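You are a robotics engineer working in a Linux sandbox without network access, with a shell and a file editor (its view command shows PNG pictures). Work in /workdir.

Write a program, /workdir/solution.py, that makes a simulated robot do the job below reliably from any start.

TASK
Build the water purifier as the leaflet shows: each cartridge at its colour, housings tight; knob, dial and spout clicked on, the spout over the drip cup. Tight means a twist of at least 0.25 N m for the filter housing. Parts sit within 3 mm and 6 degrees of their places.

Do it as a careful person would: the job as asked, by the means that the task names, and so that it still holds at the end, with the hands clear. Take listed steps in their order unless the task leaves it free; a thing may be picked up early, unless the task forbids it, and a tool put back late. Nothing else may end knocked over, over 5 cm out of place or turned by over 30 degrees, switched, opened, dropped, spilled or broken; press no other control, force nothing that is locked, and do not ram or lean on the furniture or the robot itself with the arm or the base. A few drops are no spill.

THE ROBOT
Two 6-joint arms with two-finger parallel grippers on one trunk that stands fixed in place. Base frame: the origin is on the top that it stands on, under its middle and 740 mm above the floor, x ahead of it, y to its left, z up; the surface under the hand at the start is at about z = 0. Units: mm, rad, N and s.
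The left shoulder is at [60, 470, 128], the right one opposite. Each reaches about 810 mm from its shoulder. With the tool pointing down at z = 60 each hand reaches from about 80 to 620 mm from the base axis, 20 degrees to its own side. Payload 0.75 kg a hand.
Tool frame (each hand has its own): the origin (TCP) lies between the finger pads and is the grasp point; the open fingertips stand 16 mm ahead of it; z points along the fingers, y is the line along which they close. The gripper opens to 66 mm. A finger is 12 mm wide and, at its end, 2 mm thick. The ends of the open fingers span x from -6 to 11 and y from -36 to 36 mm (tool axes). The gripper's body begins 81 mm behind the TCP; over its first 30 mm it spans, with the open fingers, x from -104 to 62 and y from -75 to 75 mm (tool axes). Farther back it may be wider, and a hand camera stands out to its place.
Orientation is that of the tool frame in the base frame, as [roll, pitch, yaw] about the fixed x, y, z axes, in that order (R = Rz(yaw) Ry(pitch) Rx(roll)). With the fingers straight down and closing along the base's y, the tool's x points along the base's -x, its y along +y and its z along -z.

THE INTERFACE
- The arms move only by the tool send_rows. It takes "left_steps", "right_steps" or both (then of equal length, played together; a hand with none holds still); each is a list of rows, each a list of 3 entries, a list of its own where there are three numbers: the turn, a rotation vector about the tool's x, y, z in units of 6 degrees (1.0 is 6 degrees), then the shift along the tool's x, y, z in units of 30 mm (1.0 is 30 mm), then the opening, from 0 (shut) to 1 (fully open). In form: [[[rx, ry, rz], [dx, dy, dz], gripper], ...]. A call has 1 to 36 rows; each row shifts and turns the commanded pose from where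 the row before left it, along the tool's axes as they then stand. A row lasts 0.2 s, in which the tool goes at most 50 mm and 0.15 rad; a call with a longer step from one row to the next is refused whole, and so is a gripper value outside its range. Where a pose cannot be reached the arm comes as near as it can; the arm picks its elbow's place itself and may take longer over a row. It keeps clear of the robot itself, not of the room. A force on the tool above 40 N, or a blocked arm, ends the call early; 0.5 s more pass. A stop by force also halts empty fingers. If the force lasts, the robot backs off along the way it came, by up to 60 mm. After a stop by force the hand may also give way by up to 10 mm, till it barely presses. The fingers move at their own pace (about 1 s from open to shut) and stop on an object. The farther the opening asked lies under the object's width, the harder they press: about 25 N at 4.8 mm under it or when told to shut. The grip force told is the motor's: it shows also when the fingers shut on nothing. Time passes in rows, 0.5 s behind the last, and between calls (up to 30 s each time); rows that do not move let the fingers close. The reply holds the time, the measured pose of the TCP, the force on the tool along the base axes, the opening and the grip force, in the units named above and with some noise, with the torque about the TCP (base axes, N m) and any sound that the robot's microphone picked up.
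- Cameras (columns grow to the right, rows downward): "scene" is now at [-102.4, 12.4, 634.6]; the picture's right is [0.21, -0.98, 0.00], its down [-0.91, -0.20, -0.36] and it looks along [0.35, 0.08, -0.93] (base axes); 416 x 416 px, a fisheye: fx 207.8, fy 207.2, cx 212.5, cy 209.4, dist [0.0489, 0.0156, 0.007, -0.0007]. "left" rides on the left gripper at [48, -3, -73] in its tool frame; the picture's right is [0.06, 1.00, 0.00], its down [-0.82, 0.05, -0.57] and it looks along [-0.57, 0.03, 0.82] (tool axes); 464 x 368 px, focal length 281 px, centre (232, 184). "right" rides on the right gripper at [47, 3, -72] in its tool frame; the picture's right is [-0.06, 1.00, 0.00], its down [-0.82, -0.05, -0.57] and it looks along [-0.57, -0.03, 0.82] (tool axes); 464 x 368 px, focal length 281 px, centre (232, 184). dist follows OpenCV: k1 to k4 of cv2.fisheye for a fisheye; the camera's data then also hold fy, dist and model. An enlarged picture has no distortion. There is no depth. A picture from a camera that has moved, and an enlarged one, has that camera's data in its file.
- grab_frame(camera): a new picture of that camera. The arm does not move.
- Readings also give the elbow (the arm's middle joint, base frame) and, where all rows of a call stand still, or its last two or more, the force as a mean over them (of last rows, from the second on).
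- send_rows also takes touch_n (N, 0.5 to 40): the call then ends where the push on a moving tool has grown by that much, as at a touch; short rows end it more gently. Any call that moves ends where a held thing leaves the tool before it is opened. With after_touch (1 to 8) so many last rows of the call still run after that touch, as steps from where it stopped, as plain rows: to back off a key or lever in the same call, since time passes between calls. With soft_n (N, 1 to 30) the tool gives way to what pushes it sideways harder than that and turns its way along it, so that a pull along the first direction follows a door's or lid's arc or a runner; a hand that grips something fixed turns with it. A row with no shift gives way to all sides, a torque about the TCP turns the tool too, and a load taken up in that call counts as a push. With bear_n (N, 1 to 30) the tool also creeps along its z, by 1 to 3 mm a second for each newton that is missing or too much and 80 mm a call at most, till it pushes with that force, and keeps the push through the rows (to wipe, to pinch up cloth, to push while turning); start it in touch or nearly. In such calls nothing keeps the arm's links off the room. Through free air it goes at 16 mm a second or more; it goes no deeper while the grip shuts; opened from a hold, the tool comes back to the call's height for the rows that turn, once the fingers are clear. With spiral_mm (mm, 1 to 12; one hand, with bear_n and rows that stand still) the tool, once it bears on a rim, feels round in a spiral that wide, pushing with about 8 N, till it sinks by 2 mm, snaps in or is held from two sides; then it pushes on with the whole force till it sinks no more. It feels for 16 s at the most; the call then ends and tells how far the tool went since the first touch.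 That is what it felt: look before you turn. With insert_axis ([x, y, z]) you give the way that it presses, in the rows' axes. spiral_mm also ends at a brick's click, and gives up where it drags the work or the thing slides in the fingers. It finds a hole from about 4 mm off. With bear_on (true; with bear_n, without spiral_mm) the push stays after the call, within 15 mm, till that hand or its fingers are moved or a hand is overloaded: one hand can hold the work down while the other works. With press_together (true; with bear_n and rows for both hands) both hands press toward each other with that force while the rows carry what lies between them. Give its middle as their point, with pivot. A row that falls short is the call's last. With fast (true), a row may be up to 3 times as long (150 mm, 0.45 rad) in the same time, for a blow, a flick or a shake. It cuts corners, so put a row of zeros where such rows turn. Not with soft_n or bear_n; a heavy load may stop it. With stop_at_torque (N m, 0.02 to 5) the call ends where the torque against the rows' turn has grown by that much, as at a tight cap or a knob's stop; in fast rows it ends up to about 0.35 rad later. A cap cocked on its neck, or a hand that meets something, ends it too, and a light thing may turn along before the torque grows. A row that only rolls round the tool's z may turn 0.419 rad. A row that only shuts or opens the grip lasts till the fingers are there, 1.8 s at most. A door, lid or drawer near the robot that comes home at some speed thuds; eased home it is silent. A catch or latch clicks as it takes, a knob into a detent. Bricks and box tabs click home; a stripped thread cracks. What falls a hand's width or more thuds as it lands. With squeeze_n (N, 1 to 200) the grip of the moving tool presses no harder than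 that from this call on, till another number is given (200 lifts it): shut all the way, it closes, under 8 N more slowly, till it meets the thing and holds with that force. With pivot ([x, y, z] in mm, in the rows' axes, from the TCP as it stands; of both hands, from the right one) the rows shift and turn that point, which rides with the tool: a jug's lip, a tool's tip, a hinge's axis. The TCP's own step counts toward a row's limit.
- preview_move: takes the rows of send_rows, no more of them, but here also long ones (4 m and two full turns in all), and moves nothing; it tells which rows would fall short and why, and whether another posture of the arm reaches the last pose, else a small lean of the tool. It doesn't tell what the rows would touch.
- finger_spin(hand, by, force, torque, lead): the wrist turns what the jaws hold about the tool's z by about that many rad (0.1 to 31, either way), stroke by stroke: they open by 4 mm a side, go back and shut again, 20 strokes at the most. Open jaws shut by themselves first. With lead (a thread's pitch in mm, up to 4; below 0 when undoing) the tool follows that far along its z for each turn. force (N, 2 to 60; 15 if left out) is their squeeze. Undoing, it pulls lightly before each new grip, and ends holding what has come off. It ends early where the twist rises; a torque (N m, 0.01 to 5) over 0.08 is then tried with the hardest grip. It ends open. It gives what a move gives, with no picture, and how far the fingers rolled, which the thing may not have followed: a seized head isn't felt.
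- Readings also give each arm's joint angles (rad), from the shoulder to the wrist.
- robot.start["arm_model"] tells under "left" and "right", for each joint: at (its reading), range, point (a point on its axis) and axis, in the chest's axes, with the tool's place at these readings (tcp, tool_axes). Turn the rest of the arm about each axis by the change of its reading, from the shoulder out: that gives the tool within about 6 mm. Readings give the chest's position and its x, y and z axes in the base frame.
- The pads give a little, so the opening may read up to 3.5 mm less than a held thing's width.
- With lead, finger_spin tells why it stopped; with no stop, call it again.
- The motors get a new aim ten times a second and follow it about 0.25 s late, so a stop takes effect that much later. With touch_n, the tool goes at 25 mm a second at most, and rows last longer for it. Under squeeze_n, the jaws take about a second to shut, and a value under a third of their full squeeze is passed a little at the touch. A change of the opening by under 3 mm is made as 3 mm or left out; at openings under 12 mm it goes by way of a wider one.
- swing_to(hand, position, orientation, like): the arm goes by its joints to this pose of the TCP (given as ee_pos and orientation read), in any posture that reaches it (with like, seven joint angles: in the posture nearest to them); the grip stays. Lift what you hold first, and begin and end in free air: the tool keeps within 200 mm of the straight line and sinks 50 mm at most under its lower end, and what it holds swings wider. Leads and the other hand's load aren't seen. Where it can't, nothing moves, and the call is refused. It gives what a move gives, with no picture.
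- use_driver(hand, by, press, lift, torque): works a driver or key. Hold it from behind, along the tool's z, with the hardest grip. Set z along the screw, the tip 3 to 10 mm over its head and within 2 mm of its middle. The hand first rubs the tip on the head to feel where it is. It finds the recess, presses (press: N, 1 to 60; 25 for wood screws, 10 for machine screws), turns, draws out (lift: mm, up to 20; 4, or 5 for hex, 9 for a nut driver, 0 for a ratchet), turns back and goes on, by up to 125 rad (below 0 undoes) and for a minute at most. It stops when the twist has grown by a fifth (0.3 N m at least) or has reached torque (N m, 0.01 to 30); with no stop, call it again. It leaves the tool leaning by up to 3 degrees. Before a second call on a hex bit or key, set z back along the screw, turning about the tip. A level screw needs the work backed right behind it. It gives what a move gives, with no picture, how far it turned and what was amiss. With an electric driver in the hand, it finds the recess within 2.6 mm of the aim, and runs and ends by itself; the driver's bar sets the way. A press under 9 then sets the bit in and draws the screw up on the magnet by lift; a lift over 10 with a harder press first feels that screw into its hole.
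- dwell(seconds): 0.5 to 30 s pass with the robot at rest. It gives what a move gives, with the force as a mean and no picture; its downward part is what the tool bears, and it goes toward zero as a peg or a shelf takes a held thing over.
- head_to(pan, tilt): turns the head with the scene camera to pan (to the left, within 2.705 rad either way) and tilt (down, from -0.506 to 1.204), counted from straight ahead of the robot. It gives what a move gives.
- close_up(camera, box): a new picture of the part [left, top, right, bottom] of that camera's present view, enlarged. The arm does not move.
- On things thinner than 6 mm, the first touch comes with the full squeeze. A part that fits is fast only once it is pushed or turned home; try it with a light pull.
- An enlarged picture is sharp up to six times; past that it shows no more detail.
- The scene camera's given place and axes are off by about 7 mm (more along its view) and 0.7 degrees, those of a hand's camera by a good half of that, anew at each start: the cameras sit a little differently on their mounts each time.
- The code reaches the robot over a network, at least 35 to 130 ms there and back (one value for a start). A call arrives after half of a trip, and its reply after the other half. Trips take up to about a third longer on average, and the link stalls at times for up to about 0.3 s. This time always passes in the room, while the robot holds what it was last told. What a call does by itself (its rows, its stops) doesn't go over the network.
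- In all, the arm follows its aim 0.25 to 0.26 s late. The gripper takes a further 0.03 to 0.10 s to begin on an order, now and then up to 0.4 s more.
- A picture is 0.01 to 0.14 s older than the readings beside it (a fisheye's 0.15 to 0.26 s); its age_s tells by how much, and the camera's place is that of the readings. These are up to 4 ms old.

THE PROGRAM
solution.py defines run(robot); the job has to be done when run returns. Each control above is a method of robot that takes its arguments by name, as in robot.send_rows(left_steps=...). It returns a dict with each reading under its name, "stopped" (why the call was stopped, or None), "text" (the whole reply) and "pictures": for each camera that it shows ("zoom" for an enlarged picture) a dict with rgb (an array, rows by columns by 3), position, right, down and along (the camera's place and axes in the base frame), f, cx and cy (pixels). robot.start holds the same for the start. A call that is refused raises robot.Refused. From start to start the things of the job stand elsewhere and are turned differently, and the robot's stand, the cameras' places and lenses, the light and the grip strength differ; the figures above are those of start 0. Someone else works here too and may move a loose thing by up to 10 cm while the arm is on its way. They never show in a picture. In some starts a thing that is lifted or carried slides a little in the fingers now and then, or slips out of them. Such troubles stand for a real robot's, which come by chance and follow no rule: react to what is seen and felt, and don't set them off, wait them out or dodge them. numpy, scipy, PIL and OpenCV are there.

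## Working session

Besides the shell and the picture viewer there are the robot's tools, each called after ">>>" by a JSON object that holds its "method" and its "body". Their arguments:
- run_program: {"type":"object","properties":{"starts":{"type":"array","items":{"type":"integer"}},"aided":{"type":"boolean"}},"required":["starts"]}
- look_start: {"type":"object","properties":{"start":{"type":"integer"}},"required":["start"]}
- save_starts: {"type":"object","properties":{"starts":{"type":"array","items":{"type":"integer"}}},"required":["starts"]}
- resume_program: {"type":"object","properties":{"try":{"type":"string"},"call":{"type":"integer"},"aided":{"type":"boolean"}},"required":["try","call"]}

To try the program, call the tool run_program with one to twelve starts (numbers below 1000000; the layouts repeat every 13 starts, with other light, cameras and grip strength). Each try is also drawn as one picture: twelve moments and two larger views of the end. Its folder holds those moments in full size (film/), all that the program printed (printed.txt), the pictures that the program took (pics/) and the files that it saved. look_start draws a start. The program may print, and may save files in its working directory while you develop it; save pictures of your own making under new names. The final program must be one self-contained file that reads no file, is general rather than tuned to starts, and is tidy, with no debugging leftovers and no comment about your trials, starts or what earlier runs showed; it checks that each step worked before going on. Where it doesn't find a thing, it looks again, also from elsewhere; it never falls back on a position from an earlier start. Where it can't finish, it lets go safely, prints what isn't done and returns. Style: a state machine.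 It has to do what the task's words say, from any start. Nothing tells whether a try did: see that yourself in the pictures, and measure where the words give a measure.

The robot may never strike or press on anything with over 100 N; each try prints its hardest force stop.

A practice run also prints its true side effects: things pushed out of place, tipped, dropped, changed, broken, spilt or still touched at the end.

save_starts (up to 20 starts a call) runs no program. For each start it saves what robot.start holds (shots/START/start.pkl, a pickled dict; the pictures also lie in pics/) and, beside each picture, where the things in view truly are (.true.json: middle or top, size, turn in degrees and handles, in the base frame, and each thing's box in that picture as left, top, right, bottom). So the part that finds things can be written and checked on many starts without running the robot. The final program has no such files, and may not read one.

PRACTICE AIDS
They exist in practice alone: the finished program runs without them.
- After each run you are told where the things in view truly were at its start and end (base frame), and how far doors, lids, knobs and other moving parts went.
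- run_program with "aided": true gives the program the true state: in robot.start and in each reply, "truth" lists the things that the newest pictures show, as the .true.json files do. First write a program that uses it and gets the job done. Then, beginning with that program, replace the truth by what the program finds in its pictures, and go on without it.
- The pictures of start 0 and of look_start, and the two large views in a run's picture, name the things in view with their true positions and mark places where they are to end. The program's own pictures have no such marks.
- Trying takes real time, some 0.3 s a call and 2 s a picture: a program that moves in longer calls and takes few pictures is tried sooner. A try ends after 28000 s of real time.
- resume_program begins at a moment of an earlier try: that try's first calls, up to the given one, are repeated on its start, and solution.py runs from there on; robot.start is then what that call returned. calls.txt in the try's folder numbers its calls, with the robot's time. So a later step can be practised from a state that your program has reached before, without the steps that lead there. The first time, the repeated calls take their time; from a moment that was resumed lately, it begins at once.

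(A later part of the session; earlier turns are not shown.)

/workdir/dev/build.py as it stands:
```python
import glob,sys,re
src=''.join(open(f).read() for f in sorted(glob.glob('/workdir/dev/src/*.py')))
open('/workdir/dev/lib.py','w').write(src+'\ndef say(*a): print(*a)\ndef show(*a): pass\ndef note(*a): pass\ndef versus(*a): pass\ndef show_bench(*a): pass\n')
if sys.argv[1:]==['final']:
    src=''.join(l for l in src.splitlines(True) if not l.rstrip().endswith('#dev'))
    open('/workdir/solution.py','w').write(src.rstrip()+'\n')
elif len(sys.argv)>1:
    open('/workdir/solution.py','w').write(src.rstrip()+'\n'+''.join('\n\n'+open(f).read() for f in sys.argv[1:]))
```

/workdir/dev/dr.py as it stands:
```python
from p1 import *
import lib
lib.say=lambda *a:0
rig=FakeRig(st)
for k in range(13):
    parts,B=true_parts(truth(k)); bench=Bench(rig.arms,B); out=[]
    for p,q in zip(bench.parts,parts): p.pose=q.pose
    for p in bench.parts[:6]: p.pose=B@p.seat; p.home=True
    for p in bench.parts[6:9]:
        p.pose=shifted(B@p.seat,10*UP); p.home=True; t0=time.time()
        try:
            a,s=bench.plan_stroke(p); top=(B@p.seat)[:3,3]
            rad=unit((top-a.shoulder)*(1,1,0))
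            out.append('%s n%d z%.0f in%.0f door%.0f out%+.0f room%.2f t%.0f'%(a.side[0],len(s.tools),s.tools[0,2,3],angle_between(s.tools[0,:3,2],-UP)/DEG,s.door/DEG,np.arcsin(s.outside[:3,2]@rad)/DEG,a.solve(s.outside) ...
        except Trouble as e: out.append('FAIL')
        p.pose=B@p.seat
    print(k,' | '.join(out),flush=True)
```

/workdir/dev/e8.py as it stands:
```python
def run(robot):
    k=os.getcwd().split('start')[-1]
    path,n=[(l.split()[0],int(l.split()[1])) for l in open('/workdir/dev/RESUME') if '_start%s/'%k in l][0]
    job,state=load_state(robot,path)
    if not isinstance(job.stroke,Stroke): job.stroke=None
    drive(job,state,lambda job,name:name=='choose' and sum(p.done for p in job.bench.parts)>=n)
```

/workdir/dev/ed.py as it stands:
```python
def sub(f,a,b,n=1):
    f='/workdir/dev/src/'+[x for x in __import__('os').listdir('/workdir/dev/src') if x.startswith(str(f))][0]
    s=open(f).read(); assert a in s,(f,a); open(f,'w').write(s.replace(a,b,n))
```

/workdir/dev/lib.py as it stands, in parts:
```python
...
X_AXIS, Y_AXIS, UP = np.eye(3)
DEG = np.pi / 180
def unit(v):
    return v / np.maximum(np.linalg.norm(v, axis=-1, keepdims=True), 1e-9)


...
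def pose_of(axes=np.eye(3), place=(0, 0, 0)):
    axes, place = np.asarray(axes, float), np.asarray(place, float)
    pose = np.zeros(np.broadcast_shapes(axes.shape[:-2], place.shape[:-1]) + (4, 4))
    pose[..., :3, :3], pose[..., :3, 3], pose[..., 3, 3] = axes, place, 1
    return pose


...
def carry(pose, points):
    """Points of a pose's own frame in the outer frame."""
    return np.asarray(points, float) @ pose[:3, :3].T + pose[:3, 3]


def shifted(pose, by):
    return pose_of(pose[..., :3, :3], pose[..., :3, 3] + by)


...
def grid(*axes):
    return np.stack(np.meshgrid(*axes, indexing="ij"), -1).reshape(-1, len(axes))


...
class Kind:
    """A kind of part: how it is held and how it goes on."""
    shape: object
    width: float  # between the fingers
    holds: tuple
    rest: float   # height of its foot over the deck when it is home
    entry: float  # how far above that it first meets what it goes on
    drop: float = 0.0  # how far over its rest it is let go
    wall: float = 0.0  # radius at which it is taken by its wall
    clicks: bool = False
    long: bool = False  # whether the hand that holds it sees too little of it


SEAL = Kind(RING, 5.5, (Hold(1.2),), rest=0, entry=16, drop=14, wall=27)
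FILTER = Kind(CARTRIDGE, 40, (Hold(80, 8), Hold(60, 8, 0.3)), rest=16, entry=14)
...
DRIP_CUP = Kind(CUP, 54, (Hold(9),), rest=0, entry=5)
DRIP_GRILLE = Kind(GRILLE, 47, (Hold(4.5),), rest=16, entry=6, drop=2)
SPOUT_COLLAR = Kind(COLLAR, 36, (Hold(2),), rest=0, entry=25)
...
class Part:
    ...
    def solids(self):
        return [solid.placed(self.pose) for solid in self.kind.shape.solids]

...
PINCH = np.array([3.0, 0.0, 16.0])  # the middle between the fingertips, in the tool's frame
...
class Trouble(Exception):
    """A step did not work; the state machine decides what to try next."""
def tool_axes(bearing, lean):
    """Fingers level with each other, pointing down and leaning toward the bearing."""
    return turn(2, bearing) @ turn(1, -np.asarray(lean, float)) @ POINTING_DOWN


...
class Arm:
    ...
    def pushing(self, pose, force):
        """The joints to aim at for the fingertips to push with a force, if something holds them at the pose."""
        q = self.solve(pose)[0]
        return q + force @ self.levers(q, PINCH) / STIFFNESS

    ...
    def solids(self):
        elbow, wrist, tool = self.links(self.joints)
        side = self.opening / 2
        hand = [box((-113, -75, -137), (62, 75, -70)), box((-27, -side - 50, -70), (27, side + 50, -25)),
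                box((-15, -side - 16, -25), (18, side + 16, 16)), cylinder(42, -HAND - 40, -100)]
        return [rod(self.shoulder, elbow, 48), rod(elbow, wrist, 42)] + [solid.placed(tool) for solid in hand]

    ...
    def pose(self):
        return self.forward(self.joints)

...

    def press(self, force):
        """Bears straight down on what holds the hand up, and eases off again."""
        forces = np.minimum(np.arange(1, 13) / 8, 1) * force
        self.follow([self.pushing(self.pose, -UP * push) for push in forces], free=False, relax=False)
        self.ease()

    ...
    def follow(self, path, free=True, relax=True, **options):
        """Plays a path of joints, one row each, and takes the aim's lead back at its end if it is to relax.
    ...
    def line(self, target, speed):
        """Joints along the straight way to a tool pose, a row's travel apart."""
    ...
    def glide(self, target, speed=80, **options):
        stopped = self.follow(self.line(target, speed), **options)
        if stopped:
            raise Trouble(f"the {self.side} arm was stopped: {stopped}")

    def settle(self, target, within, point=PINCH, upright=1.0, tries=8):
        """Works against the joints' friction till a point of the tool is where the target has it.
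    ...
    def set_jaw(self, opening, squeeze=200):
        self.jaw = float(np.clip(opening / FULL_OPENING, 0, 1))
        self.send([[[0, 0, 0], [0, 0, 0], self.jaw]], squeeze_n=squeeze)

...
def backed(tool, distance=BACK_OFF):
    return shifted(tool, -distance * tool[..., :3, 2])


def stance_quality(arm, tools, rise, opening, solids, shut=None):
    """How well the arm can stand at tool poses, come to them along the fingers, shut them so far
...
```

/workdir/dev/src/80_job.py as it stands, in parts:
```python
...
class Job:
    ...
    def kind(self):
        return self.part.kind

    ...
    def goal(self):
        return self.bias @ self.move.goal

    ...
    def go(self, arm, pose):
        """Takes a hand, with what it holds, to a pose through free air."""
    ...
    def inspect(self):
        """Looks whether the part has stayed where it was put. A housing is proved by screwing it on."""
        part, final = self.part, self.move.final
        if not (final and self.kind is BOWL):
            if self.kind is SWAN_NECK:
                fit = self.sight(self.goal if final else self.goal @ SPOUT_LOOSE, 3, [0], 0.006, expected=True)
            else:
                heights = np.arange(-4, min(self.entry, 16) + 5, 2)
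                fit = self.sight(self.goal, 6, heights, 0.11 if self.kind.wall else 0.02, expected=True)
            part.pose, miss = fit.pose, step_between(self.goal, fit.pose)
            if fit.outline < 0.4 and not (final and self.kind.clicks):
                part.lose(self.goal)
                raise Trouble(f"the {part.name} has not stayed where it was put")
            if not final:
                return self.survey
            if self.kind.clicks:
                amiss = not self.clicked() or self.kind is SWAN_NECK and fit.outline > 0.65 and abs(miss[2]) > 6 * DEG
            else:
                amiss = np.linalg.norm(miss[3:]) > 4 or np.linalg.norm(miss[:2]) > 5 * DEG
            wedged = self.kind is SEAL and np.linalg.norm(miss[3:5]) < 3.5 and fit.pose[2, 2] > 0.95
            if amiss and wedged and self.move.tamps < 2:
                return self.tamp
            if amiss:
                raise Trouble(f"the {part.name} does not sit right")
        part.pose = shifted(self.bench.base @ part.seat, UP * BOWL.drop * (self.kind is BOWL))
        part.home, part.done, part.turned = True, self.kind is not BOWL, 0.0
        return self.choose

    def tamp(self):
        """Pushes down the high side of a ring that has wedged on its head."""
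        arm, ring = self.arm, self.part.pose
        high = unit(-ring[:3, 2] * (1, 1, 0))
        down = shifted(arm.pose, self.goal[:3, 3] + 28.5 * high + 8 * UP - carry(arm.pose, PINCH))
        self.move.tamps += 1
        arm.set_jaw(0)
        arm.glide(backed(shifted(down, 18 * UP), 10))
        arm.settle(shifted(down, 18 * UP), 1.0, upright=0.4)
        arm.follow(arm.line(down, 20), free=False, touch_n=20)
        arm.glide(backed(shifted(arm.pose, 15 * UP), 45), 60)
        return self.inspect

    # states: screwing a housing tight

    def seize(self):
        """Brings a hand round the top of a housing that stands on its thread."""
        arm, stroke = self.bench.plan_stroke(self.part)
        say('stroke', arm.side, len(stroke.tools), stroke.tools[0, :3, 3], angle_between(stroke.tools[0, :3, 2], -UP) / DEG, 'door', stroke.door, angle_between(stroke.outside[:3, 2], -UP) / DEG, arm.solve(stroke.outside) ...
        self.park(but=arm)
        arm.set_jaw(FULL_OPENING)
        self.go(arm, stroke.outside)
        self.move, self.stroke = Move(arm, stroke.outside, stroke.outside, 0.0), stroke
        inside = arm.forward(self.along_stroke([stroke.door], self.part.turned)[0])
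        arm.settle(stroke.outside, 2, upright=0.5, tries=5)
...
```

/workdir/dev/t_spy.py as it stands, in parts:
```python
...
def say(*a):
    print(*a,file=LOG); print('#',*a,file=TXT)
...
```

View /tmp/a.png

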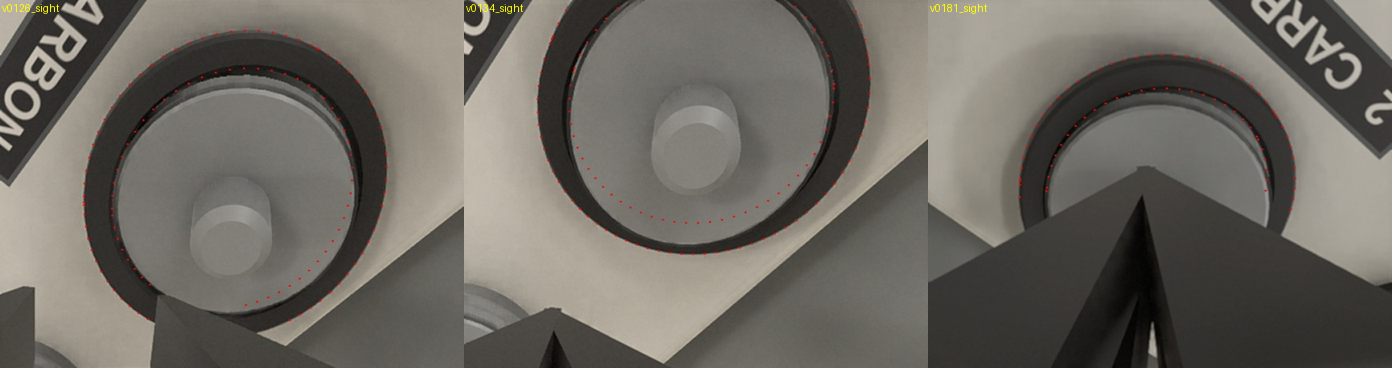

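```bash
cd /workdir/dev; cat > e.py <<'EOF'
from ed import sub
s=open('src/80_job.py').read()
a=s.index("    def tamp(self):"); b=s.index("    # states: screwing a housing tight")
s=s[:a]+'''    def tamp(self):
        """Presses a part that has wedged home with both fingertips."""
        arm, part, shape = self.arm, self.part, self.kind.shape
        bearings, leans = grid(np.arange(0, 360, 10) * DEG, np.arange(0, 49, 8) * DEG).T
        axes, middle = tool_axes(bearings, leans), carry(part.pose, shape.centre)
        tips = np.r_[middle[:2], self.goal[2, 3] + shape.height + 1] + 5 * np.sin(leans)[:, None] * UP
        tools = pose_of(axes, tips - axes @ PINCH)
        quality = stance_quality(arm, tools, 28, self.kind.straddle, self.bench.solids(part))
        quality -= leans + 1.5 * Rotation.from_matrix(axes @ arm.pose[:3, :3].T).magnitude()
        self.move.tamps += 1
        if quality.max() == -np.inf:
            raise Trouble(f"the {part.name} does not sit right")
        down = tools[quality.argmax()]
        arm.set_jaw(self.kind.straddle)
        self.go(arm, shifted(down, 28 * UP))
        arm.settle(shifted(down, 20 * UP), 0.8, upright=0.3)
        arm.follow(arm.line(down, 20), free=False, touch_n=20)
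        say('tamp', arm.pose[:3, 3] - down[:3, 3], arm.opening)  #dev
        arm.press(7, 2 * unit(part.pose[:3, 2] * (1, 1, 0)) * (self.kind is not SEAL))
        arm.glide(shifted(down, 14 * UP), 40)
        arm.glide(backed(down), 60)
        return self.inspect

'''+s[b:]
open('src/80_job.py','w').write(s)
sub(80,'''            wedged = self.kind is SEAL and np.linalg.norm(miss[3:5]) < 3.5 and fit.pose[2, 2] > 0.95
            if amiss and wedged and self.move.tamps < 2:''','''            wedged = self.kind.straddle and np.linalg.norm(miss[3:5]) < 4 and fit.pose[2, 2] > 0.95
            if amiss and wedged and self.move.tamps < 3:''')
sub(40,'''    def press(self, force):
        """Bears straight down on what holds the hand up, and eases off again."""
        forces = np.minimum(np.arange(1, 13) / 8, 1) * force
        self.follow([self.pushing(self.pose, -UP * push) for push in forces], free=False, relax=False)
''','''    def press(self, force, aside=0.0):
        """Bears down on what holds the hand up, and eases off again."""
        forces = np.minimum(np.arange(1, 13) / 8, 1)[:, None] * (aside - force * UP)
        self.follow([self.pushing(self.pose, push) for push in forces], free=False, relax=False)
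''')
sub(20,'''    clicks: bool = False
''','''    straddle: float = 0.0  # the opening at which the fingertips press it home if it has wedged
    clicks: bool = False
''')
sub(20,"drop=14, wall=27)","drop=14, wall=27, straddle=52)")
sub(20,"entry=6, drop=2)","entry=6, drop=2, straddle=36)")
EOF
python3 e.py; grep -n -- '-- 7[0-3][0-9] inspect' ../runs/043_start54/log.txt; echo "/workdir/runs/043_start54/$(cd ../runs/043_start54; ls s07[0-3]*_inspect.pkl | head -1) 13" >> RESUME; cat RESUME; python3 build.py t_spy.py e8.py; python3 undef.py
```

```text
747:-- 720 inspect 1404 real 2713
/workdir/runs/043_start58/s0124_inspect.pkl 2
/workdir/runs/043_start61/s0118_inspect.pkl 2
/workdir/runs/043_start54/s0720_inspect.pkl 13
unused ['io', 'run', 'sys', 'wrap']
```

>>> {"method": "resume_program", "body": {"try": "043_start58", "call": 124, "aided": true}}

```text
start 58: the program ran to its end; ended at 279 s after 19 calls; force stops 0; side effects: none; picture: runs/045_start58/film.png
truly, at the start (base frame, mm): purifier base middle [387.0, -44.0, 28.0], turned -82.0 degrees; sealing ring middle [392.0, 214.0, 17.0], turned -85.0 degrees; sediment cartridge middle [337.0, -382.0, 48.0], turned 146.0 degrees; sealing ring middle [384.0, 304.0, 17.0], turned -85.0 degrees; carbon cartridge middle [254.0, -598.0, 48.0], turned -47.0 degrees; membrane cartridge middle [273.0, -380.0, 48.0], turned -94.0 degrees; spout collar middle [174.0, 41.0, 5.0], turned 81.0 degrees; drip cup middle [565.0, -440.0, 11.0], turned -61.0 degrees; drip grille middle [177.0, 168.0, 5.0], turned 68.0 degrees; filter housing middle [535.0, -332.0, 29.0], turned -180.0 degrees; filter housing middle [419.0, -380.0, 29.0], turned 82.0 degrees; filter housing middle [365.0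, -561.0, 29.0], turned 51.0 degrees; swan-neck spout middle [228.0, -272.0, 73.0], turned -85.0 degrees; flow knob middle [197.0, -358.0, 10.0], turned 136.0 degrees; month dial middle [217.0, -85.0, 7.0], turned 123.0 degrees; peg block middle [250.0, -270.0, 14.0], turned -84.0 degrees
truly, at the end (base frame, mm): purifier base middle [387.0, -44.0, 28.0], turned -82.0 degrees; sealing ring middle [405.0, 74.0, 29.0], turned -89.0 degrees; sediment cartridge middle [337.0, -382.0, 48.0], turned 146.0 degrees; sealing ring middle [417.0, -9.0, 29.0], turned -105.0 degrees; carbon cartridge middle [254.0, -598.0, 48.0], turned -47.0 degrees; membrane cartridge middle [273.0, -380.0, 48.0], turned -94.0 degrees; spout collar middle [174.0, 41.0, 5.0], turned 81.0 degrees; drip cup middle [565.0, -440.0, 11.0], turned -61.0 degrees; drip grille middle [177.0, 168.0, 5.0], turned 68.0 degrees; filter housing middle [535.0, -332.0, 29.0], turned -180.0 degrees; filter housing middle [419.0, -380.0, 29.0], turned 82.0 degrees; filter housing middle [365.0, -561.0, 29.0], turned 51.0 degrees; swan-neck spout middle [228.0, -272.0, 73.0], turned -85.0 degrees; flow knob middle [197.0, -358.0, 10.0], turned 136.0 degrees; month dial middle [217.0, -85.0, 7.0], turned 123.0 degrees; leaflet middle [649.0, -61.0, 133.0], turned -91.0 degrees
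```

```bash
cd /workdir/runs; grep -v 'search\|^left\|^right\|^head\|seek\|^screw\|^twist' 045_start58/log.txt | cut -c1-170 | head -40
```

```text
-- 124 inspect 256 real 0
sight sealing ring 2 found 1.00/1.00 vis 0.47 [-11.44   1.43   0.29   0.08  -0.44   7.74] truth [ 0.  -0.7 -0.7 11.5 12. ]
TRUTH sealing ring 2 [-114.   34.] z[26.0, 31.0] tilt 0 yaw -7 ; [-31.  35.] z[27.0, 46.0] tilt 12 yaw -24 base [387.0, -44.0, 28.0] -82.0
-- 126 tamp 256 real 1
tamp [0.02 0.71 2.91] 51.6
-- 141 inspect 278 real 16
sight sealing ring 2 found 1.00/1.00 vis 0.18 [-0.09  0.1  -0.    0.83 -0.98 -0.79] truth [ 0.7 -0.7 -1.1  0.1  0. ]
TRUTH sealing ring 2 [-114.   34.] z[26.0, 31.0] tilt 0 yaw -7 ; [-30.  35.] z[26.0, 31.0] tilt 0 yaw -23 base [387.0, -44.0, 28.0] -82.0
```

```bash
cd /workdir/dev; python3 build.py t_spy.py; cp -r src src_v7; free -m; df -h /workdir | tail -1
```

```text
               total        used        free      shared  buff/cache   available
Mem:            3984         340        3421          13         464        3644
Swap:              0           0           0
/dev/vda        252G  7.0G   75G   9% /
```

>>> {"method": "run_program", "body": {"starts": [64,65,66,67,68,69,70,71,72,73], "aided": true}}

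```text
start 64: the program ran to its end; ended at 1424 s after 893 calls; force stops 0; side effects: none; picture: runs/046_start64/film.png
truly, at the start (base frame, mm): purifier base middle [424.0, -43.0, 28.0], turned 98.0 degrees; sealing ring middle [274.0, 148.0, 17.0], turned -87.0 degrees; sediment cartridge middle [298.0, -483.0, 48.0], turned -101.0 degrees; sealing ring middle [269.0, 238.0, 17.0], turned -87.0 degrees; carbon cartridge middle [311.0, -578.0, 48.0], turned -4.0 degrees; sealing ring middle [264.0, 328.0, 17.0], turned -87.0 degrees; membrane cartridge middle [314.0, -375.0, 48.0], turned 105.0 degrees; spout collar middle [180.0, 143.0, 5.0], turned 23.0 degrees; drip cup middle [164.0, -221.0, 11.0], turned 129.0 degrees; drip grille middle [357.0, 350.0, 5.0], turned 14.0 degrees; filter housing middle [475.0, -280.0, 29.0], turned -10.0 degrees; filter housing middle [427.0, -392.0, 57.0], turned -115.0 degrees; filter housing middle [573.0, -452.0, 29.0], turned -19.0 degrees; swan-neck spout middle [326.0, -274.0, 73.0], turned -90.0 degrees; flow knob middle [282.0, -130.0, 10.0], turned 156.0 degrees; month dial middle [394.0, -515.0, 7.0], turned 173.0 degrees
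truly, at the end (base frame, mm): purifier base middle [423.0, -43.0, 28.0], turned 98.0 degrees; sealing ring middle [383.0, 5.0, 29.0], turned -88.0 degrees; sediment cartridge middle [407.0, -162.0, 90.0], turned -58.0 degrees; sealing ring middle [394.0, -79.0, 29.0], turned -57.0 degrees; carbon cartridge middle [394.0, -78.0, 90.0], turned 64.0 degrees; membrane cartridge middle [382.0, 4.0, 90.0], turned 144.0 degrees; spout collar middle [371.0, 78.0, 31.0], turned 82.0 degrees; drip cup middle [441.0, 84.0, 37.0], turned 160.0 degrees; drip grille middle [440.0, 83.0, 47.0], turned 51.0 degrees; filter housing middle [382.0, 5.0, 87.0], turned 152.0 degrees; filter housing middle [394.0, -79.0, 87.0], turned 96.0 degrees; filter housing middle [406.0, -162.0, 87.0], turned 105.0 degrees; swan-neck spout middle [402.0, 81.0, 99.0], turned 96.0 degrees; flow knob middle [460.0, 12.0, 39.0], turned 109.0 degrees; month dial middle [484.0, -150.0, 36.0], turned 163.0 degrees; peg block middle [348.0, -274.0, 14.0], turned -91.0 degrees
setback: the base is not to be seen
setback: the left arm was stopped: stopped in row 15 (left hand): the held thing left the tool; the commanded pose is now the measured one
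the purifier is built

start 65: the program ran to its end; ended at 1925 s after 1234 calls; force stops 0; side effects: none; picture: runs/046_start65/film.png
truly, at the start (base frame, mm): purifier base middle [273.0, 33.0, 28.0], turned 156.0 degrees; sealing ring middle [377.0, 315.0, 17.0], turned -79.0 degrees; sediment cartridge middle [318.0, -372.0, 48.0], turned -26.0 degrees; sealing ring middle [360.0, 403.0, 17.0], turned -79.0 degrees; carbon cartridge middle [261.0, -470.0, 48.0], turned -103.0 degrees; sealing ring middle [343.0, 492.0, 17.0], turned -79.0 degrees; membrane cartridge middle [395.0, -259.0, 48.0], turned 60.0 degrees; spout collar middle [248.0, 264.0, 5.0], turned -68.0 degrees; drip cup middle [196.0, -228.0, 11.0], turned 112.0 degrees; drip grille middle [494.0, 448.0, 5.0], turned -50.0 degrees; filter housing middle [464.0, -160.0, 29.0], turned -14.0 degrees; filter housing middle [493.0, -298.0, 57.0], turned -85.0 degrees; filter housing middle [445.0, -403.0, 29.0], turned -160.0 degrees; swan-neck spout middle [313.0, -147.0, 73.0], turned -104.0 degrees; flow knob middle [80.0, -260.0, 10.0], turned 38.0 degrees; month dial middle [193.0, -303.0, 7.0], turned 97.0 degrees
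truly, at the end (base frame, mm): purifier base middle [273.0, 34.0, 28.0], turned 156.0 degrees; sediment cartridge middle [363.0, -44.0, 90.0], turned 8.0 degrees; carbon cartridge middle [287.0, -10.0, 90.0], turned -46.0 degrees; sealing ring middle [287.0, -10.0, 29.0], turned 170.0 degrees; membrane cartridge middle [211.0, 25.0, 90.0], turned -9.0 degrees; spout collar middle [143.0, 55.0, 31.0], turned 51.0 degrees; drip cup middle [176.0, 118.0, 37.0], turned 42.0 degrees; drip grille middle [176.0, 118.0, 47.0], turned -177.0 degrees; filter housing middle [210.0, 25.0, 87.0], turned 26.0 degrees; filter housing middle [287.0, -9.0, 87.0], turned 149.0 degrees; filter housing middle [364.0, -44.0, 87.0], turned 112.0 degrees; swan-neck spout middle [156.0, 83.0, 99.0], turned 155.0 degrees; flow knob middle [246.0, 95.0, 39.0], turned -105.0 degrees; month dial middle [396.0, 27.0, 36.0], turned 111.0 degrees; ribbed board middle [360.0, 403.0, 7.0], turned -79.0 degrees
setback: the month dial is not where it was
setback: the spout does not go on
setback: the spout has not clicked on
setback: the base has been shifted
setback: the spout is not in the fingers
setback: the left arm was stopped: stopped in row 10 (left hand): the force on the tool changed by as much as was asked; the commanded pose now lies on the row's line, as far along as the tool got
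the purifier is built

start 66: the program ran to its end; ended at 1584 s after 990 calls; force stops 0; side effects: none; picture: runs/046_start66/film.png
truly, at the start (base frame, mm): purifier base middle [243.0, -9.0, 28.0], turned 87.0 degrees; sealing ring middle [394.0, 170.0, 17.0], turned -93.0 degrees; sediment cartridge middle [324.0, -387.0, 48.0], turned -77.0 degrees; sealing ring middle [399.0, 260.0, 17.0], turned -93.0 degrees; carbon cartridge middle [311.0, -448.0, 48.0], turned -93.0 degrees; sealing ring middle [405.0, 350.0, 17.0], turned -93.0 degrees; membrane cartridge middle [344.0, -317.0, 48.0], turned 93.0 degrees; spout collar middle [487.0, -50.0, 5.0], turned 112.0 degrees; drip cup middle [196.0, -439.0, 11.0], turned 104.0 degrees; drip grille middle [504.0, 209.0, 5.0], turned -167.0 degrees; filter housing middle [457.0, -195.0, 29.0], turned 67.0 degrees; filter housing middle [453.0, -311.0, 29.0], turned 4.0 degrees; filter housing middle [415.0, -480.0, 29.0], turned 157.0 degrees; swan-neck spout middle [291.0, -237.0, 73.0], turned -80.0 degrees; flow knob middle [476.0, -382.0, 10.0], turned 127.0 degrees; month dial middle [126.0, -290.0, 7.0], turned 80.0 degrees
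truly, at the end (base frame, mm): purifier base middle [243.0, -8.0, 28.0], turned 87.0 degrees; sediment cartridge middle [204.0, -122.0, 90.0], turned -69.0 degrees; carbon cartridge middle [208.0, -38.0, 90.0], turned -23.0 degrees; sealing ring middle [212.0, 47.0, 29.0], turned -81.0 degrees; membrane cartridge middle [212.0, 46.0, 90.0], turned -172.0 degrees; spout collar middle [487.0, -50.0, 5.0], turned 112.0 degrees; drip cup middle [285.0, 112.0, 37.0], turned 42.0 degrees; drip grille middle [285.0, 111.0, 47.0], turned -150.0 degrees; filter housing middle [212.0, 47.0, 87.0], turned -176.0 degrees; filter housing middle [204.0, -121.0, 87.0], turned 139.0 degrees; filter housing middle [208.0, -37.0, 87.0], turned 116.0 degrees; swan-neck spout middle [291.0, -238.0, 73.0], turned -80.0 degrees; flow knob middle [290.0, 39.0, 39.0], turned 80.0 degrees; month dial middle [282.0, -125.0, 36.0], turned -4.0 degrees; ribbed board middle [399.0, 260.0, 7.0], turned -93.0 degrees; peg block middle [313.0, -234.0, 14.0], turned -80.0 degrees
setback: the right arm was stopped: stopped in row 7 (right hand): the held thing left the tool; the commanded pose is now the measured one
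setback: the drip grille has slid in the fingers
setback: the left arm was stopped: stopped in row 6 (left hand): the held thing left the tool; the commanded pose is now the measured one
setback: the drip grille is not where it was
setback: the drip grille is not where it was
setback: the drip grille is not where it was
setback: no hand can bring the drip grille to its place
setback: no hand can bring the drip grille to its place
setback: the drip grille is not where it was
setback: no hand can bring the drip grille to its place
setback: the drip grille is not where it was
setback: no hand can bring the drip grille to its place
setback: the drip grille is not where it was
setback: the drip grille is not where it was
setback: the drip grille is not where it was
setback: the drip grille is not where it was
setback: no hand can bring the drip grille to its place
not done: drip grille, spout collar, spout

start 67: the program ran to its end; ended at 1430 s after 883 calls; force stops 0; side effects: none; picture: runs/046_start67/film.png
truly, at the start (base frame, mm): purifier base middle [301.0, -6.0, 28.0], turned -94.0 degrees; sealing ring middle [339.0, 240.0, 17.0], turned -92.0 degrees; sediment cartridge middle [306.0, -378.0, 48.0], turned -127.0 degrees; sealing ring middle [343.0, 330.0, 17.0], turned -92.0 degrees; carbon cartridge middle [278.0, -508.0, 48.0], turned -112.0 degrees; sealing ring middle [346.0, 419.0, 17.0], turned -92.0 degrees; membrane cartridge middle [378.0, -318.0, 48.0], turned 9.0 degrees; spout collar middle [437.0, 26.0, 5.0], turned 36.0 degrees; drip cup middle [158.0, -49.0, 11.0], turned -156.0 degrees; drip grille middle [160.0, 108.0, 5.0], turned -17.0 degrees; filter housing middle [368.0, -227.0, 57.0], turned -88.0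 degrees; filter housing middle [486.0, -342.0, 29.0], turned 0.0 degrees; filter housing middle [524.0, -465.0, 29.0], turned 176.0 degrees; swan-neck spout middle [210.0, -223.0, 73.0], turned -97.0 degrees; flow knob middle [335.0, -463.0, 10.0], turned -86.0 degrees; month dial middle [85.0, -239.0, 7.0], turned -165.0 degrees
truly, at the end (base frame, mm): purifier base middle [301.0, -6.0, 28.0], turned -94.0 degrees; sediment cartridge middle [343.0, 106.0, 90.0], turned -65.0 degrees; carbon cartridge middle [336.0, 22.0, 90.0], turned -25.0 degrees; membrane cartridge middle [330.0, -61.0, 90.0], turned -2.0 degrees; spout collar middle [325.0, -135.0, 31.0], turned 77.0 degrees; drip cup middle [256.0, -125.0, 37.0], turned 108.0 degrees; drip grille middle [256.0, -125.0, 47.0], turned -66.0 degrees; filter housing middle [337.0, 22.0, 87.0], turned 124.0 degrees; filter housing middle [330.0, -62.0, 87.0], turned 119.0 degrees; filter housing middle [343.0, 106.0, 87.0], turned 161.0 degrees; swan-neck spout middle [294.0, -132.0, 99.0], turned -96.0 degrees; flow knob middle [253.0, -51.0, 39.0], turned 125.0 degrees; month dial middle [266.0, 112.0, 36.0], turned 72.0 degrees; ribbed board middle [343.0, 330.0, 7.0], turned -92.0 degrees; peg block middle [232.0, -228.0, 14.0], turned -98.0 degrees
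setback: the sealing ring 2 has slid in the fingers
the purifier is built

start 68: the program ran to its end; ended at 1449 s after 901 calls; force stops 0; side effects: none; picture: runs/046_start68/film.png
truly, at the start (base frame, mm): purifier base middle [274.0, 54.0, 28.0], turned 13.0 degrees; sealing ring middle [379.0, 265.0, 17.0], turned -90.0 degrees; sediment cartridge middle [352.0, -361.0, 48.0], turned 20.0 degrees; sealing ring middle [379.0, 355.0, 17.0], turned -90.0 degrees; carbon cartridge middle [291.0, -442.0, 48.0], turned -13.0 degrees; sealing ring middle [379.0, 445.0, 17.0], turned -90.0 degrees; membrane cartridge middle [299.0, -238.0, 48.0], turned -74.0 degrees; spout collar middle [483.0, 302.0, 5.0], turned -143.0 degrees; drip cup middle [582.0, -276.0, 11.0], turned 93.0 degrees; drip grille middle [171.0, 277.0, 5.0], turned -36.0 degrees; filter housing middle [476.0, -173.0, 29.0], turned -42.0 degrees; filter housing middle [423.0, -277.0, 57.0], turned -80.0 degrees; filter housing middle [454.0, -461.0, 29.0], turned -131.0 degrees; swan-neck spout middle [329.0, -147.0, 73.0], turned -103.0 degrees; flow knob middle [502.0, 19.0, 10.0], turned -160.0 degrees; month dial middle [127.0, -276.0, 7.0], turned 83.0 degrees
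truly, at the end (base frame, mm): purifier base middle [274.0, 53.0, 28.0], turned 13.0 degrees; sealing ring middle [318.0, 98.0, 29.0], turned -106.0 degrees; sediment cartridge middle [154.0, 61.0, 90.0], turned 26.0 degrees; sealing ring middle [154.0, 62.0, 29.0], turned -77.0 degrees; carbon cartridge middle [236.0, 79.0, 90.0], turned 114.0 degrees; sealing ring middle [236.0, 80.0, 29.0], turned -101.0 degrees; membrane cartridge middle [318.0, 99.0, 90.0], turned -25.0 degrees; spout collar middle [390.0, 115.0, 31.0], turned -49.0 degrees; drip cup middle [402.0, 46.0, 37.0], turned 157.0 degrees; drip grille middle [403.0, 46.0, 47.0], turned -43.0 degrees; filter housing middle [318.0, 98.0, 87.0], turned 99.0 degrees; filter housing middle [236.0, 80.0, 87.0], turned 173.0 degrees; filter housing middle [154.0, 61.0, 87.0], turned 147.0 degrees; swan-neck spout middle [397.0, 80.0, 98.0], turned 11.0 degrees; flow knob middle [331.0, 21.0, 39.0], turned -101.0 degrees; month dial middle [171.0, -15.0, 36.0], turned 11.0 degrees
setback: the flow knob has not clicked on
setback: the flow knob has not clicked on
the purifier is built

start 69: the program ran to its end; ended at 1475 s after 861 calls; force stops 0; side effects: none; picture: runs/046_start69/film.png
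truly, at the start (base frame, mm): purifier base middle [368.0, -38.0, 28.0], turned -89.0 degrees; sealing ring middle [353.0, 227.0, 17.0], turned -79.0 degrees; sediment cartridge middle [333.0, -438.0, 48.0], turned -56.0 degrees; sealing ring middle [336.0, 315.0, 17.0], turned -79.0 degrees; carbon cartridge middle [370.0, -507.0, 48.0], turned -167.0 degrees; sealing ring middle [319.0, 404.0, 17.0], turned -79.0 degrees; membrane cartridge middle [347.0, -369.0, 48.0], turned -92.0 degrees; spout collar middle [227.0, 102.0, 5.0], turned 127.0 degrees; drip cup middle [171.0, -83.0, 11.0], turned 148.0 degrees; drip grille middle [448.0, 306.0, 5.0], turned 99.0 degrees; filter housing middle [582.0, -209.0, 29.0], turned -19.0 degrees; filter housing middle [448.0, -290.0, 29.0], turned -119.0 degrees; filter housing middle [478.0, -428.0, 57.0], turned -86.0 degrees; swan-neck spout middle [270.0, -289.0, 73.0], turned -93.0 degrees; flow knob middle [243.0, -137.0, 10.0], turned 95.0 degrees; month dial middle [134.0, -207.0, 7.0], turned 164.0 degrees
truly, at the end (base frame, mm): purifier base middle [367.0, -38.0, 28.0], turned -88.0 degrees; sealing ring middle [402.0, -91.0, 29.0], turned -176.0 degrees; sediment cartridge middle [398.0, 77.0, 90.0], turned -101.0 degrees; carbon cartridge middle [400.0, -7.0, 90.0], turned -114.0 degrees; membrane cartridge middle [403.0, -90.0, 90.0], turned -66.0 degrees; spout collar middle [405.0, -164.0, 31.0], turned 119.0 degrees; drip cup middle [333.0, -161.0, 37.0], turned 24.0 degrees; drip grille middle [333.0, -161.0, 47.0], turned -38.0 degrees; filter housing middle [402.0, -90.0, 87.0], turned 93.0 degrees; filter housing middle [398.0, 77.0, 87.0], turned 71.0 degrees; filter housing middle [400.0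, -6.0, 87.0], turned -130.0 degrees; swan-neck spout middle [373.0, -165.0, 99.0], turned -90.0 degrees; flow knob middle [324.0, -89.0, 39.0], turned -41.0 degrees; month dial middle [320.0, 75.0, 36.0], turned 47.0 degrees; ribbed board middle [336.0, 315.0, 7.0], turned -79.0 degrees; peg block middle [292.0, -291.0, 14.0], turned -94.0 degrees
setback: the sealing ring 1 does not sit right
setback: the left arm was stopped: stopped in row 3 (left hand): the held thing left the tool; the commanded pose is now the measured one
the purifier is built

start 70: the program ran to its end; ended at 1453 s after 895 calls; force stops 0; side effects: none; picture: runs/046_start70/film.png
truly, at the start (base frame, mm): purifier base middle [401.0, -55.0, 28.0], turned -103.0 degrees; sealing ring middle [362.0, 173.0, 17.0], turned -90.0 degrees; sediment cartridge middle [377.0, -386.0, 48.0], turned -158.0 degrees; sealing ring middle [362.0, 263.0, 17.0], turned -90.0 degrees; carbon cartridge middle [348.0, -519.0, 48.0], turned -57.0 degrees; sealing ring middle [361.0, 353.0, 17.0], turned -90.0 degrees; membrane cartridge middle [426.0, -316.0, 48.0], turned -80.0 degrees; spout collar middle [189.0, 72.0, 5.0], turned 56.0 degrees; drip cup middle [198.0, -135.0, 11.0], turned -42.0 degrees; drip grille middle [600.0, 370.0, 5.0], turned -138.0 degrees; filter housing middle [535.0, -316.0, 29.0], turned -65.0 degrees; filter housing middle [501.0, -413.0, 29.0], turned 177.0 degrees; filter housing middle [486.0, -531.0, 29.0], turned -98.0 degrees; swan-neck spout middle [326.0, -274.0, 73.0], turned -90.0 degrees; flow knob middle [205.0, -48.0, 10.0], turned 6.0 degrees; month dial middle [237.0, -251.0, 7.0], turned 8.0 degrees
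truly, at the end (base frame, mm): purifier base middle [399.0, -55.0, 28.0], turned -103.0 degrees; sediment cartridge middle [458.0, 49.0, 90.0], turned -99.0 degrees; carbon cartridge middle [440.0, -32.0, 90.0], turned 3.0 degrees; membrane cartridge middle [420.0, -113.0, 90.0], turned -62.0 degrees; spout collar middle [404.0, -186.0, 31.0], turned -5.0 degrees; drip cup middle [337.0, -166.0, 37.0], turned -137.0 degrees; drip grille middle [336.0, -165.0, 47.0], turned 149.0 degrees; filter housing middle [421.0, -114.0, 87.0], turned 122.0 degrees; filter housing middle [458.0, 50.0, 87.0], turned 62.0 degrees; filter housing middle [439.0, -32.0, 87.0], turned 62.0 degrees; swan-neck spout middle [374.0, -178.0, 99.0], turned -105.0 degrees; flow knob middle [346.0, -93.0, 39.0], turned -145.0 degrees; month dial middle [382.0, 67.0, 36.0], turned 105.0 degrees; peg block middle [347.0, -275.0, 14.0], turned -91.0 degrees; ribbed board middle [362.0, 263.0, 7.0], turned -90.0 degrees
the purifier is built

start 71: the program ran to its end; ended at 1775 s after 1144 calls; force stops 1, the hardest at 50 N; side effects: none; picture: runs/046_start71/film.png
truly, at the start (base frame, mm): purifier base middle [387.0, -44.0, 28.0], turned -82.0 degrees; sealing ring middle [392.0, 214.0, 17.0], turned -85.0 degrees; sediment cartridge middle [337.0, -382.0, 48.0], turned 146.0 degrees; sealing ring middle [384.0, 304.0, 17.0], turned -85.0 degrees; carbon cartridge middle [254.0, -598.0, 48.0], turned -47.0 degrees; sealing ring middle [376.0, 394.0, 17.0], turned -85.0 degrees; membrane cartridge middle [273.0, -380.0, 48.0], turned -94.0 degrees; spout collar middle [174.0, 41.0, 5.0], turned 81.0 degrees; drip cup middle [565.0, -440.0, 11.0],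 turned -61.0 degrees; drip grille middle [177.0, 168.0, 5.0], turned 68.0 degrees; filter housing middle [535.0, -332.0, 29.0], turned -180.0 degrees; filter housing middle [419.0, -380.0, 29.0], turned 82.0 degrees; filter housing middle [365.0, -561.0, 29.0], turned 51.0 degrees; swan-neck spout middle [228.0, -272.0, 73.0], turned -85.0 degrees; flow knob middle [197.0, -358.0, 10.0], turned 136.0 degrees; month dial middle [217.0, -85.0, 7.0], turned 123.0 degrees
truly, at the end (base frame, mm): purifier base middle [387.0, -43.0, 28.0], turned -83.0 degrees; sediment cartridge middle [407.0, 76.0, 90.0], turned 28.0 degrees; carbon cartridge middle [417.0, -8.0, 90.0], turned 35.0 degrees; membrane cartridge middle [427.0, -92.0, 90.0], turned -74.0 degrees; spout collar middle [437.0, -165.0, 31.0], turned 51.0 degrees; drip cup middle [368.0, -171.0, 37.0], turned 30.0 degrees; drip grille middle [368.0, -171.0, 47.0], turned 128.0 degrees; filter housing middle [407.0, 75.0, 87.0], turned 153.0 degrees; filter housing middle [428.0, -91.0, 87.0], turned 97.0 degrees; filter housing middle [417.0, -8.0, 87.0], turned 65.0 degrees; swan-neck spout middle [406.0, -169.0, 99.0], turned -83.0 degrees; flow knob middle [350.0, -97.0, 39.0], turned 41.0 degrees; month dial middle [329.0, 65.0, 36.0], turned 21.0 degrees; ribbed board middle [384.0, 304.0, 7.0], turned -85.0 degrees; peg block middle [263.0, -270.0, 14.0], turned -86.0 degrees
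setback: the sealing ring 1 does not sit right
setback: the drip grille does not go on
setback: the drip grille has slid in the fingers
setback: the spout is not in the fingers
setback: the spout is not where it was
setback: the spout is not in the fingers
the purifier is built

start 72: the program ran to its end; ended at 1678 s after 967 calls; force stops 0; side effects: none; picture: runs/046_start72/film.png
truly, at the start (base frame, mm): purifier base middle [266.0, 8.0, 28.0], turned -170.0 degrees; sealing ring middle [353.0, 317.0, 17.0], turned -81.0 degrees; sediment cartridge middle [373.0, -270.0, 48.0], turned -103.0 degrees; sealing ring middle [338.0, 406.0, 17.0], turned -81.0 degrees; carbon cartridge middle [311.0, -445.0, 48.0], turned 77.0 degrees; sealing ring middle [324.0, 495.0, 17.0], turned -81.0 degrees; membrane cartridge middle [475.0, -229.0, 48.0], turned -67.0 degrees; spout collar middle [225.0, 378.0, 5.0], turned 157.0 degrees; drip cup middle [196.0, -198.0, 11.0], turned -99.0 degrees; drip grille middle [485.0, 167.0, 5.0], turned -178.0 degrees; filter housing middle [502.0, -117.0, 29.0], turned -102.0 degrees; filter housing middle [623.0, -239.0, 29.0], turned -51.0 degrees; filter housing middle [463.0, -360.0, 57.0], turned -124.0 degrees; swan-neck spout middle [316.0, -147.0, 73.0], turned -109.0 degrees; flow knob middle [215.0, -303.0, 10.0], turned -153.0 degrees; month dial middle [199.0, -410.0, 7.0], turned -120.0 degrees
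truly, at the end (base frame, mm): purifier base middle [265.0, 8.0, 28.0], turned -170.0 degrees; sediment cartridge middle [384.0, -4.0, 90.0], turned -81.0 degrees; sealing ring middle [219.0, -34.0, 29.0], turned 13.0 degrees; carbon cartridge middle [302.0, -19.0, 90.0], turned 131.0 degrees; membrane cartridge middle [219.0, -34.0, 90.0], turned -68.0 degrees; spout collar middle [146.0, -48.0, 31.0], turned 143.0 degrees; drip cup middle [137.0, 22.0, 37.0], turned 176.0 degrees; drip grille middle [138.0, 22.0, 47.0], turned 122.0 degrees; filter housing middle [384.0, -5.0, 87.0], turned 100.0 degrees; filter housing middle [219.0, -35.0, 87.0], turned 43.0 degrees; filter housing middle [302.0, -20.0, 87.0], turned 147.0 degrees; swan-neck spout middle [141.0, -18.0, 99.0], turned -171.0 degrees; flow knob middle [209.0, 43.0, 39.0], turned -142.0 degrees; month dial middle [371.0, 72.0, 36.0], turned 118.0 degrees; ribbed board middle [338.0, 406.0, 7.0], turned -81.0 degrees
setback: the sealing ring 3 does not sit right
setback: the filter housing 2 is not where it was
the purifier is built

start 73: the program ran to its end; ended at 1534 s after 966 calls; force stops 0; side effects: none; picture: runs/046_start73/film.png
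truly, at the start (base frame, mm): purifier base middle [265.0, 42.0, 28.0], turned -179.0 degrees; sealing ring middle [303.0, 270.0, 17.0], turned -61.0 degrees; sediment cartridge middle [181.0, -259.0, 48.0], turned -74.0 degrees; sealing ring middle [259.0, 348.0, 17.0], turned -61.0 degrees; carbon cartridge middle [310.0, -446.0, 48.0], turned 37.0 degrees; sealing ring middle [215.0, 427.0, 17.0], turned -61.0 degrees; membrane cartridge middle [257.0, -288.0, 48.0], turned -115.0 degrees; spout collar middle [217.0, 168.0, 5.0], turned -49.0 degrees; drip cup middle [215.0, -374.0, 11.0], turned 154.0 degrees; drip grille middle [396.0, 353.0, 5.0], turned -85.0 degrees; filter housing middle [383.0, -158.0, 29.0], turned -57.0 degrees; filter housing middle [429.0, -303.0, 29.0], turned 160.0 degrees; filter housing middle [444.0, -401.0, 57.0], turned -96.0 degrees; swan-neck spout middle [251.0, -159.0, 73.0], turned -117.0 degrees; flow knob middle [281.0, -84.0, 10.0], turned 46.0 degrees; month dial middle [127.0, -136.0, 7.0], turned 40.0 degrees
truly, at the end (base frame, mm): purifier base middle [265.0, 44.0, 28.0], turned -179.0 degrees; sediment cartridge middle [380.0, 12.0, 90.0], turned -145.0 degrees; sealing ring middle [297.0, 11.0, 29.0], turned -143.0 degrees; carbon cartridge middle [297.0, 11.0, 90.0], turned 32.0 degrees; sealing ring middle [213.0, 10.0, 29.0], turned -61.0 degrees; membrane cartridge middle [213.0, 10.0, 90.0], turned -171.0 degrees; spout collar middle [140.0, 8.0, 31.0], turned -2.0 degrees; drip cup middle [142.0, 78.0, 37.0], turned -41.0 degrees; drip grille middle [142.0, 77.0, 47.0], turned 148.0 degrees; filter housing middle [213.0, 10.0, 87.0], turned 154.0 degrees; filter housing middle [381.0, 12.0, 87.0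], turned 94.0 degrees; filter housing middle [297.0, 11.0, 87.0], turned 166.0 degrees; swan-neck spout middle [139.0, 39.0, 99.0], turned 179.0 degrees; flow knob middle [216.0, 88.0, 39.0], turned -23.0 degrees; month dial middle [380.0, 90.0, 36.0], turned -101.0 degrees; ribbed board middle [258.0, 348.0, 7.0], turned -61.0 degrees
setback: the month dial has not clicked on
setback: the month dial has not clicked on
setback: a straight move leaves the arm's reach
setback: a straight move leaves the arm's reach
setback: a straight move leaves the arm's reach
setback: a straight move leaves the arm's reach
setback: a straight move leaves the arm's reach
setback: a straight move leaves the arm's reach
setback: a straight move leaves the arm's reach
setback: a straight move leaves the arm's reach
setback: a straight move leaves the arm's reach
setback: a straight move leaves the arm's reach
setback: a straight move leaves the arm's reach
setback: a straight move leaves the arm's reach
setback: a straight move leaves the arm's reach
setback: a straight move leaves the arm's reach
setback: a straight move leaves the arm's reach
setback: a straight move leaves the arm's reach
setback: a straight move leaves the arm's reach
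setback: a straight move leaves the arm's reach
setback: a straight move leaves the arm's reach
setback: a straight move leaves the arm's reach
setback: a straight move leaves the arm's reach
the purifier is built
```

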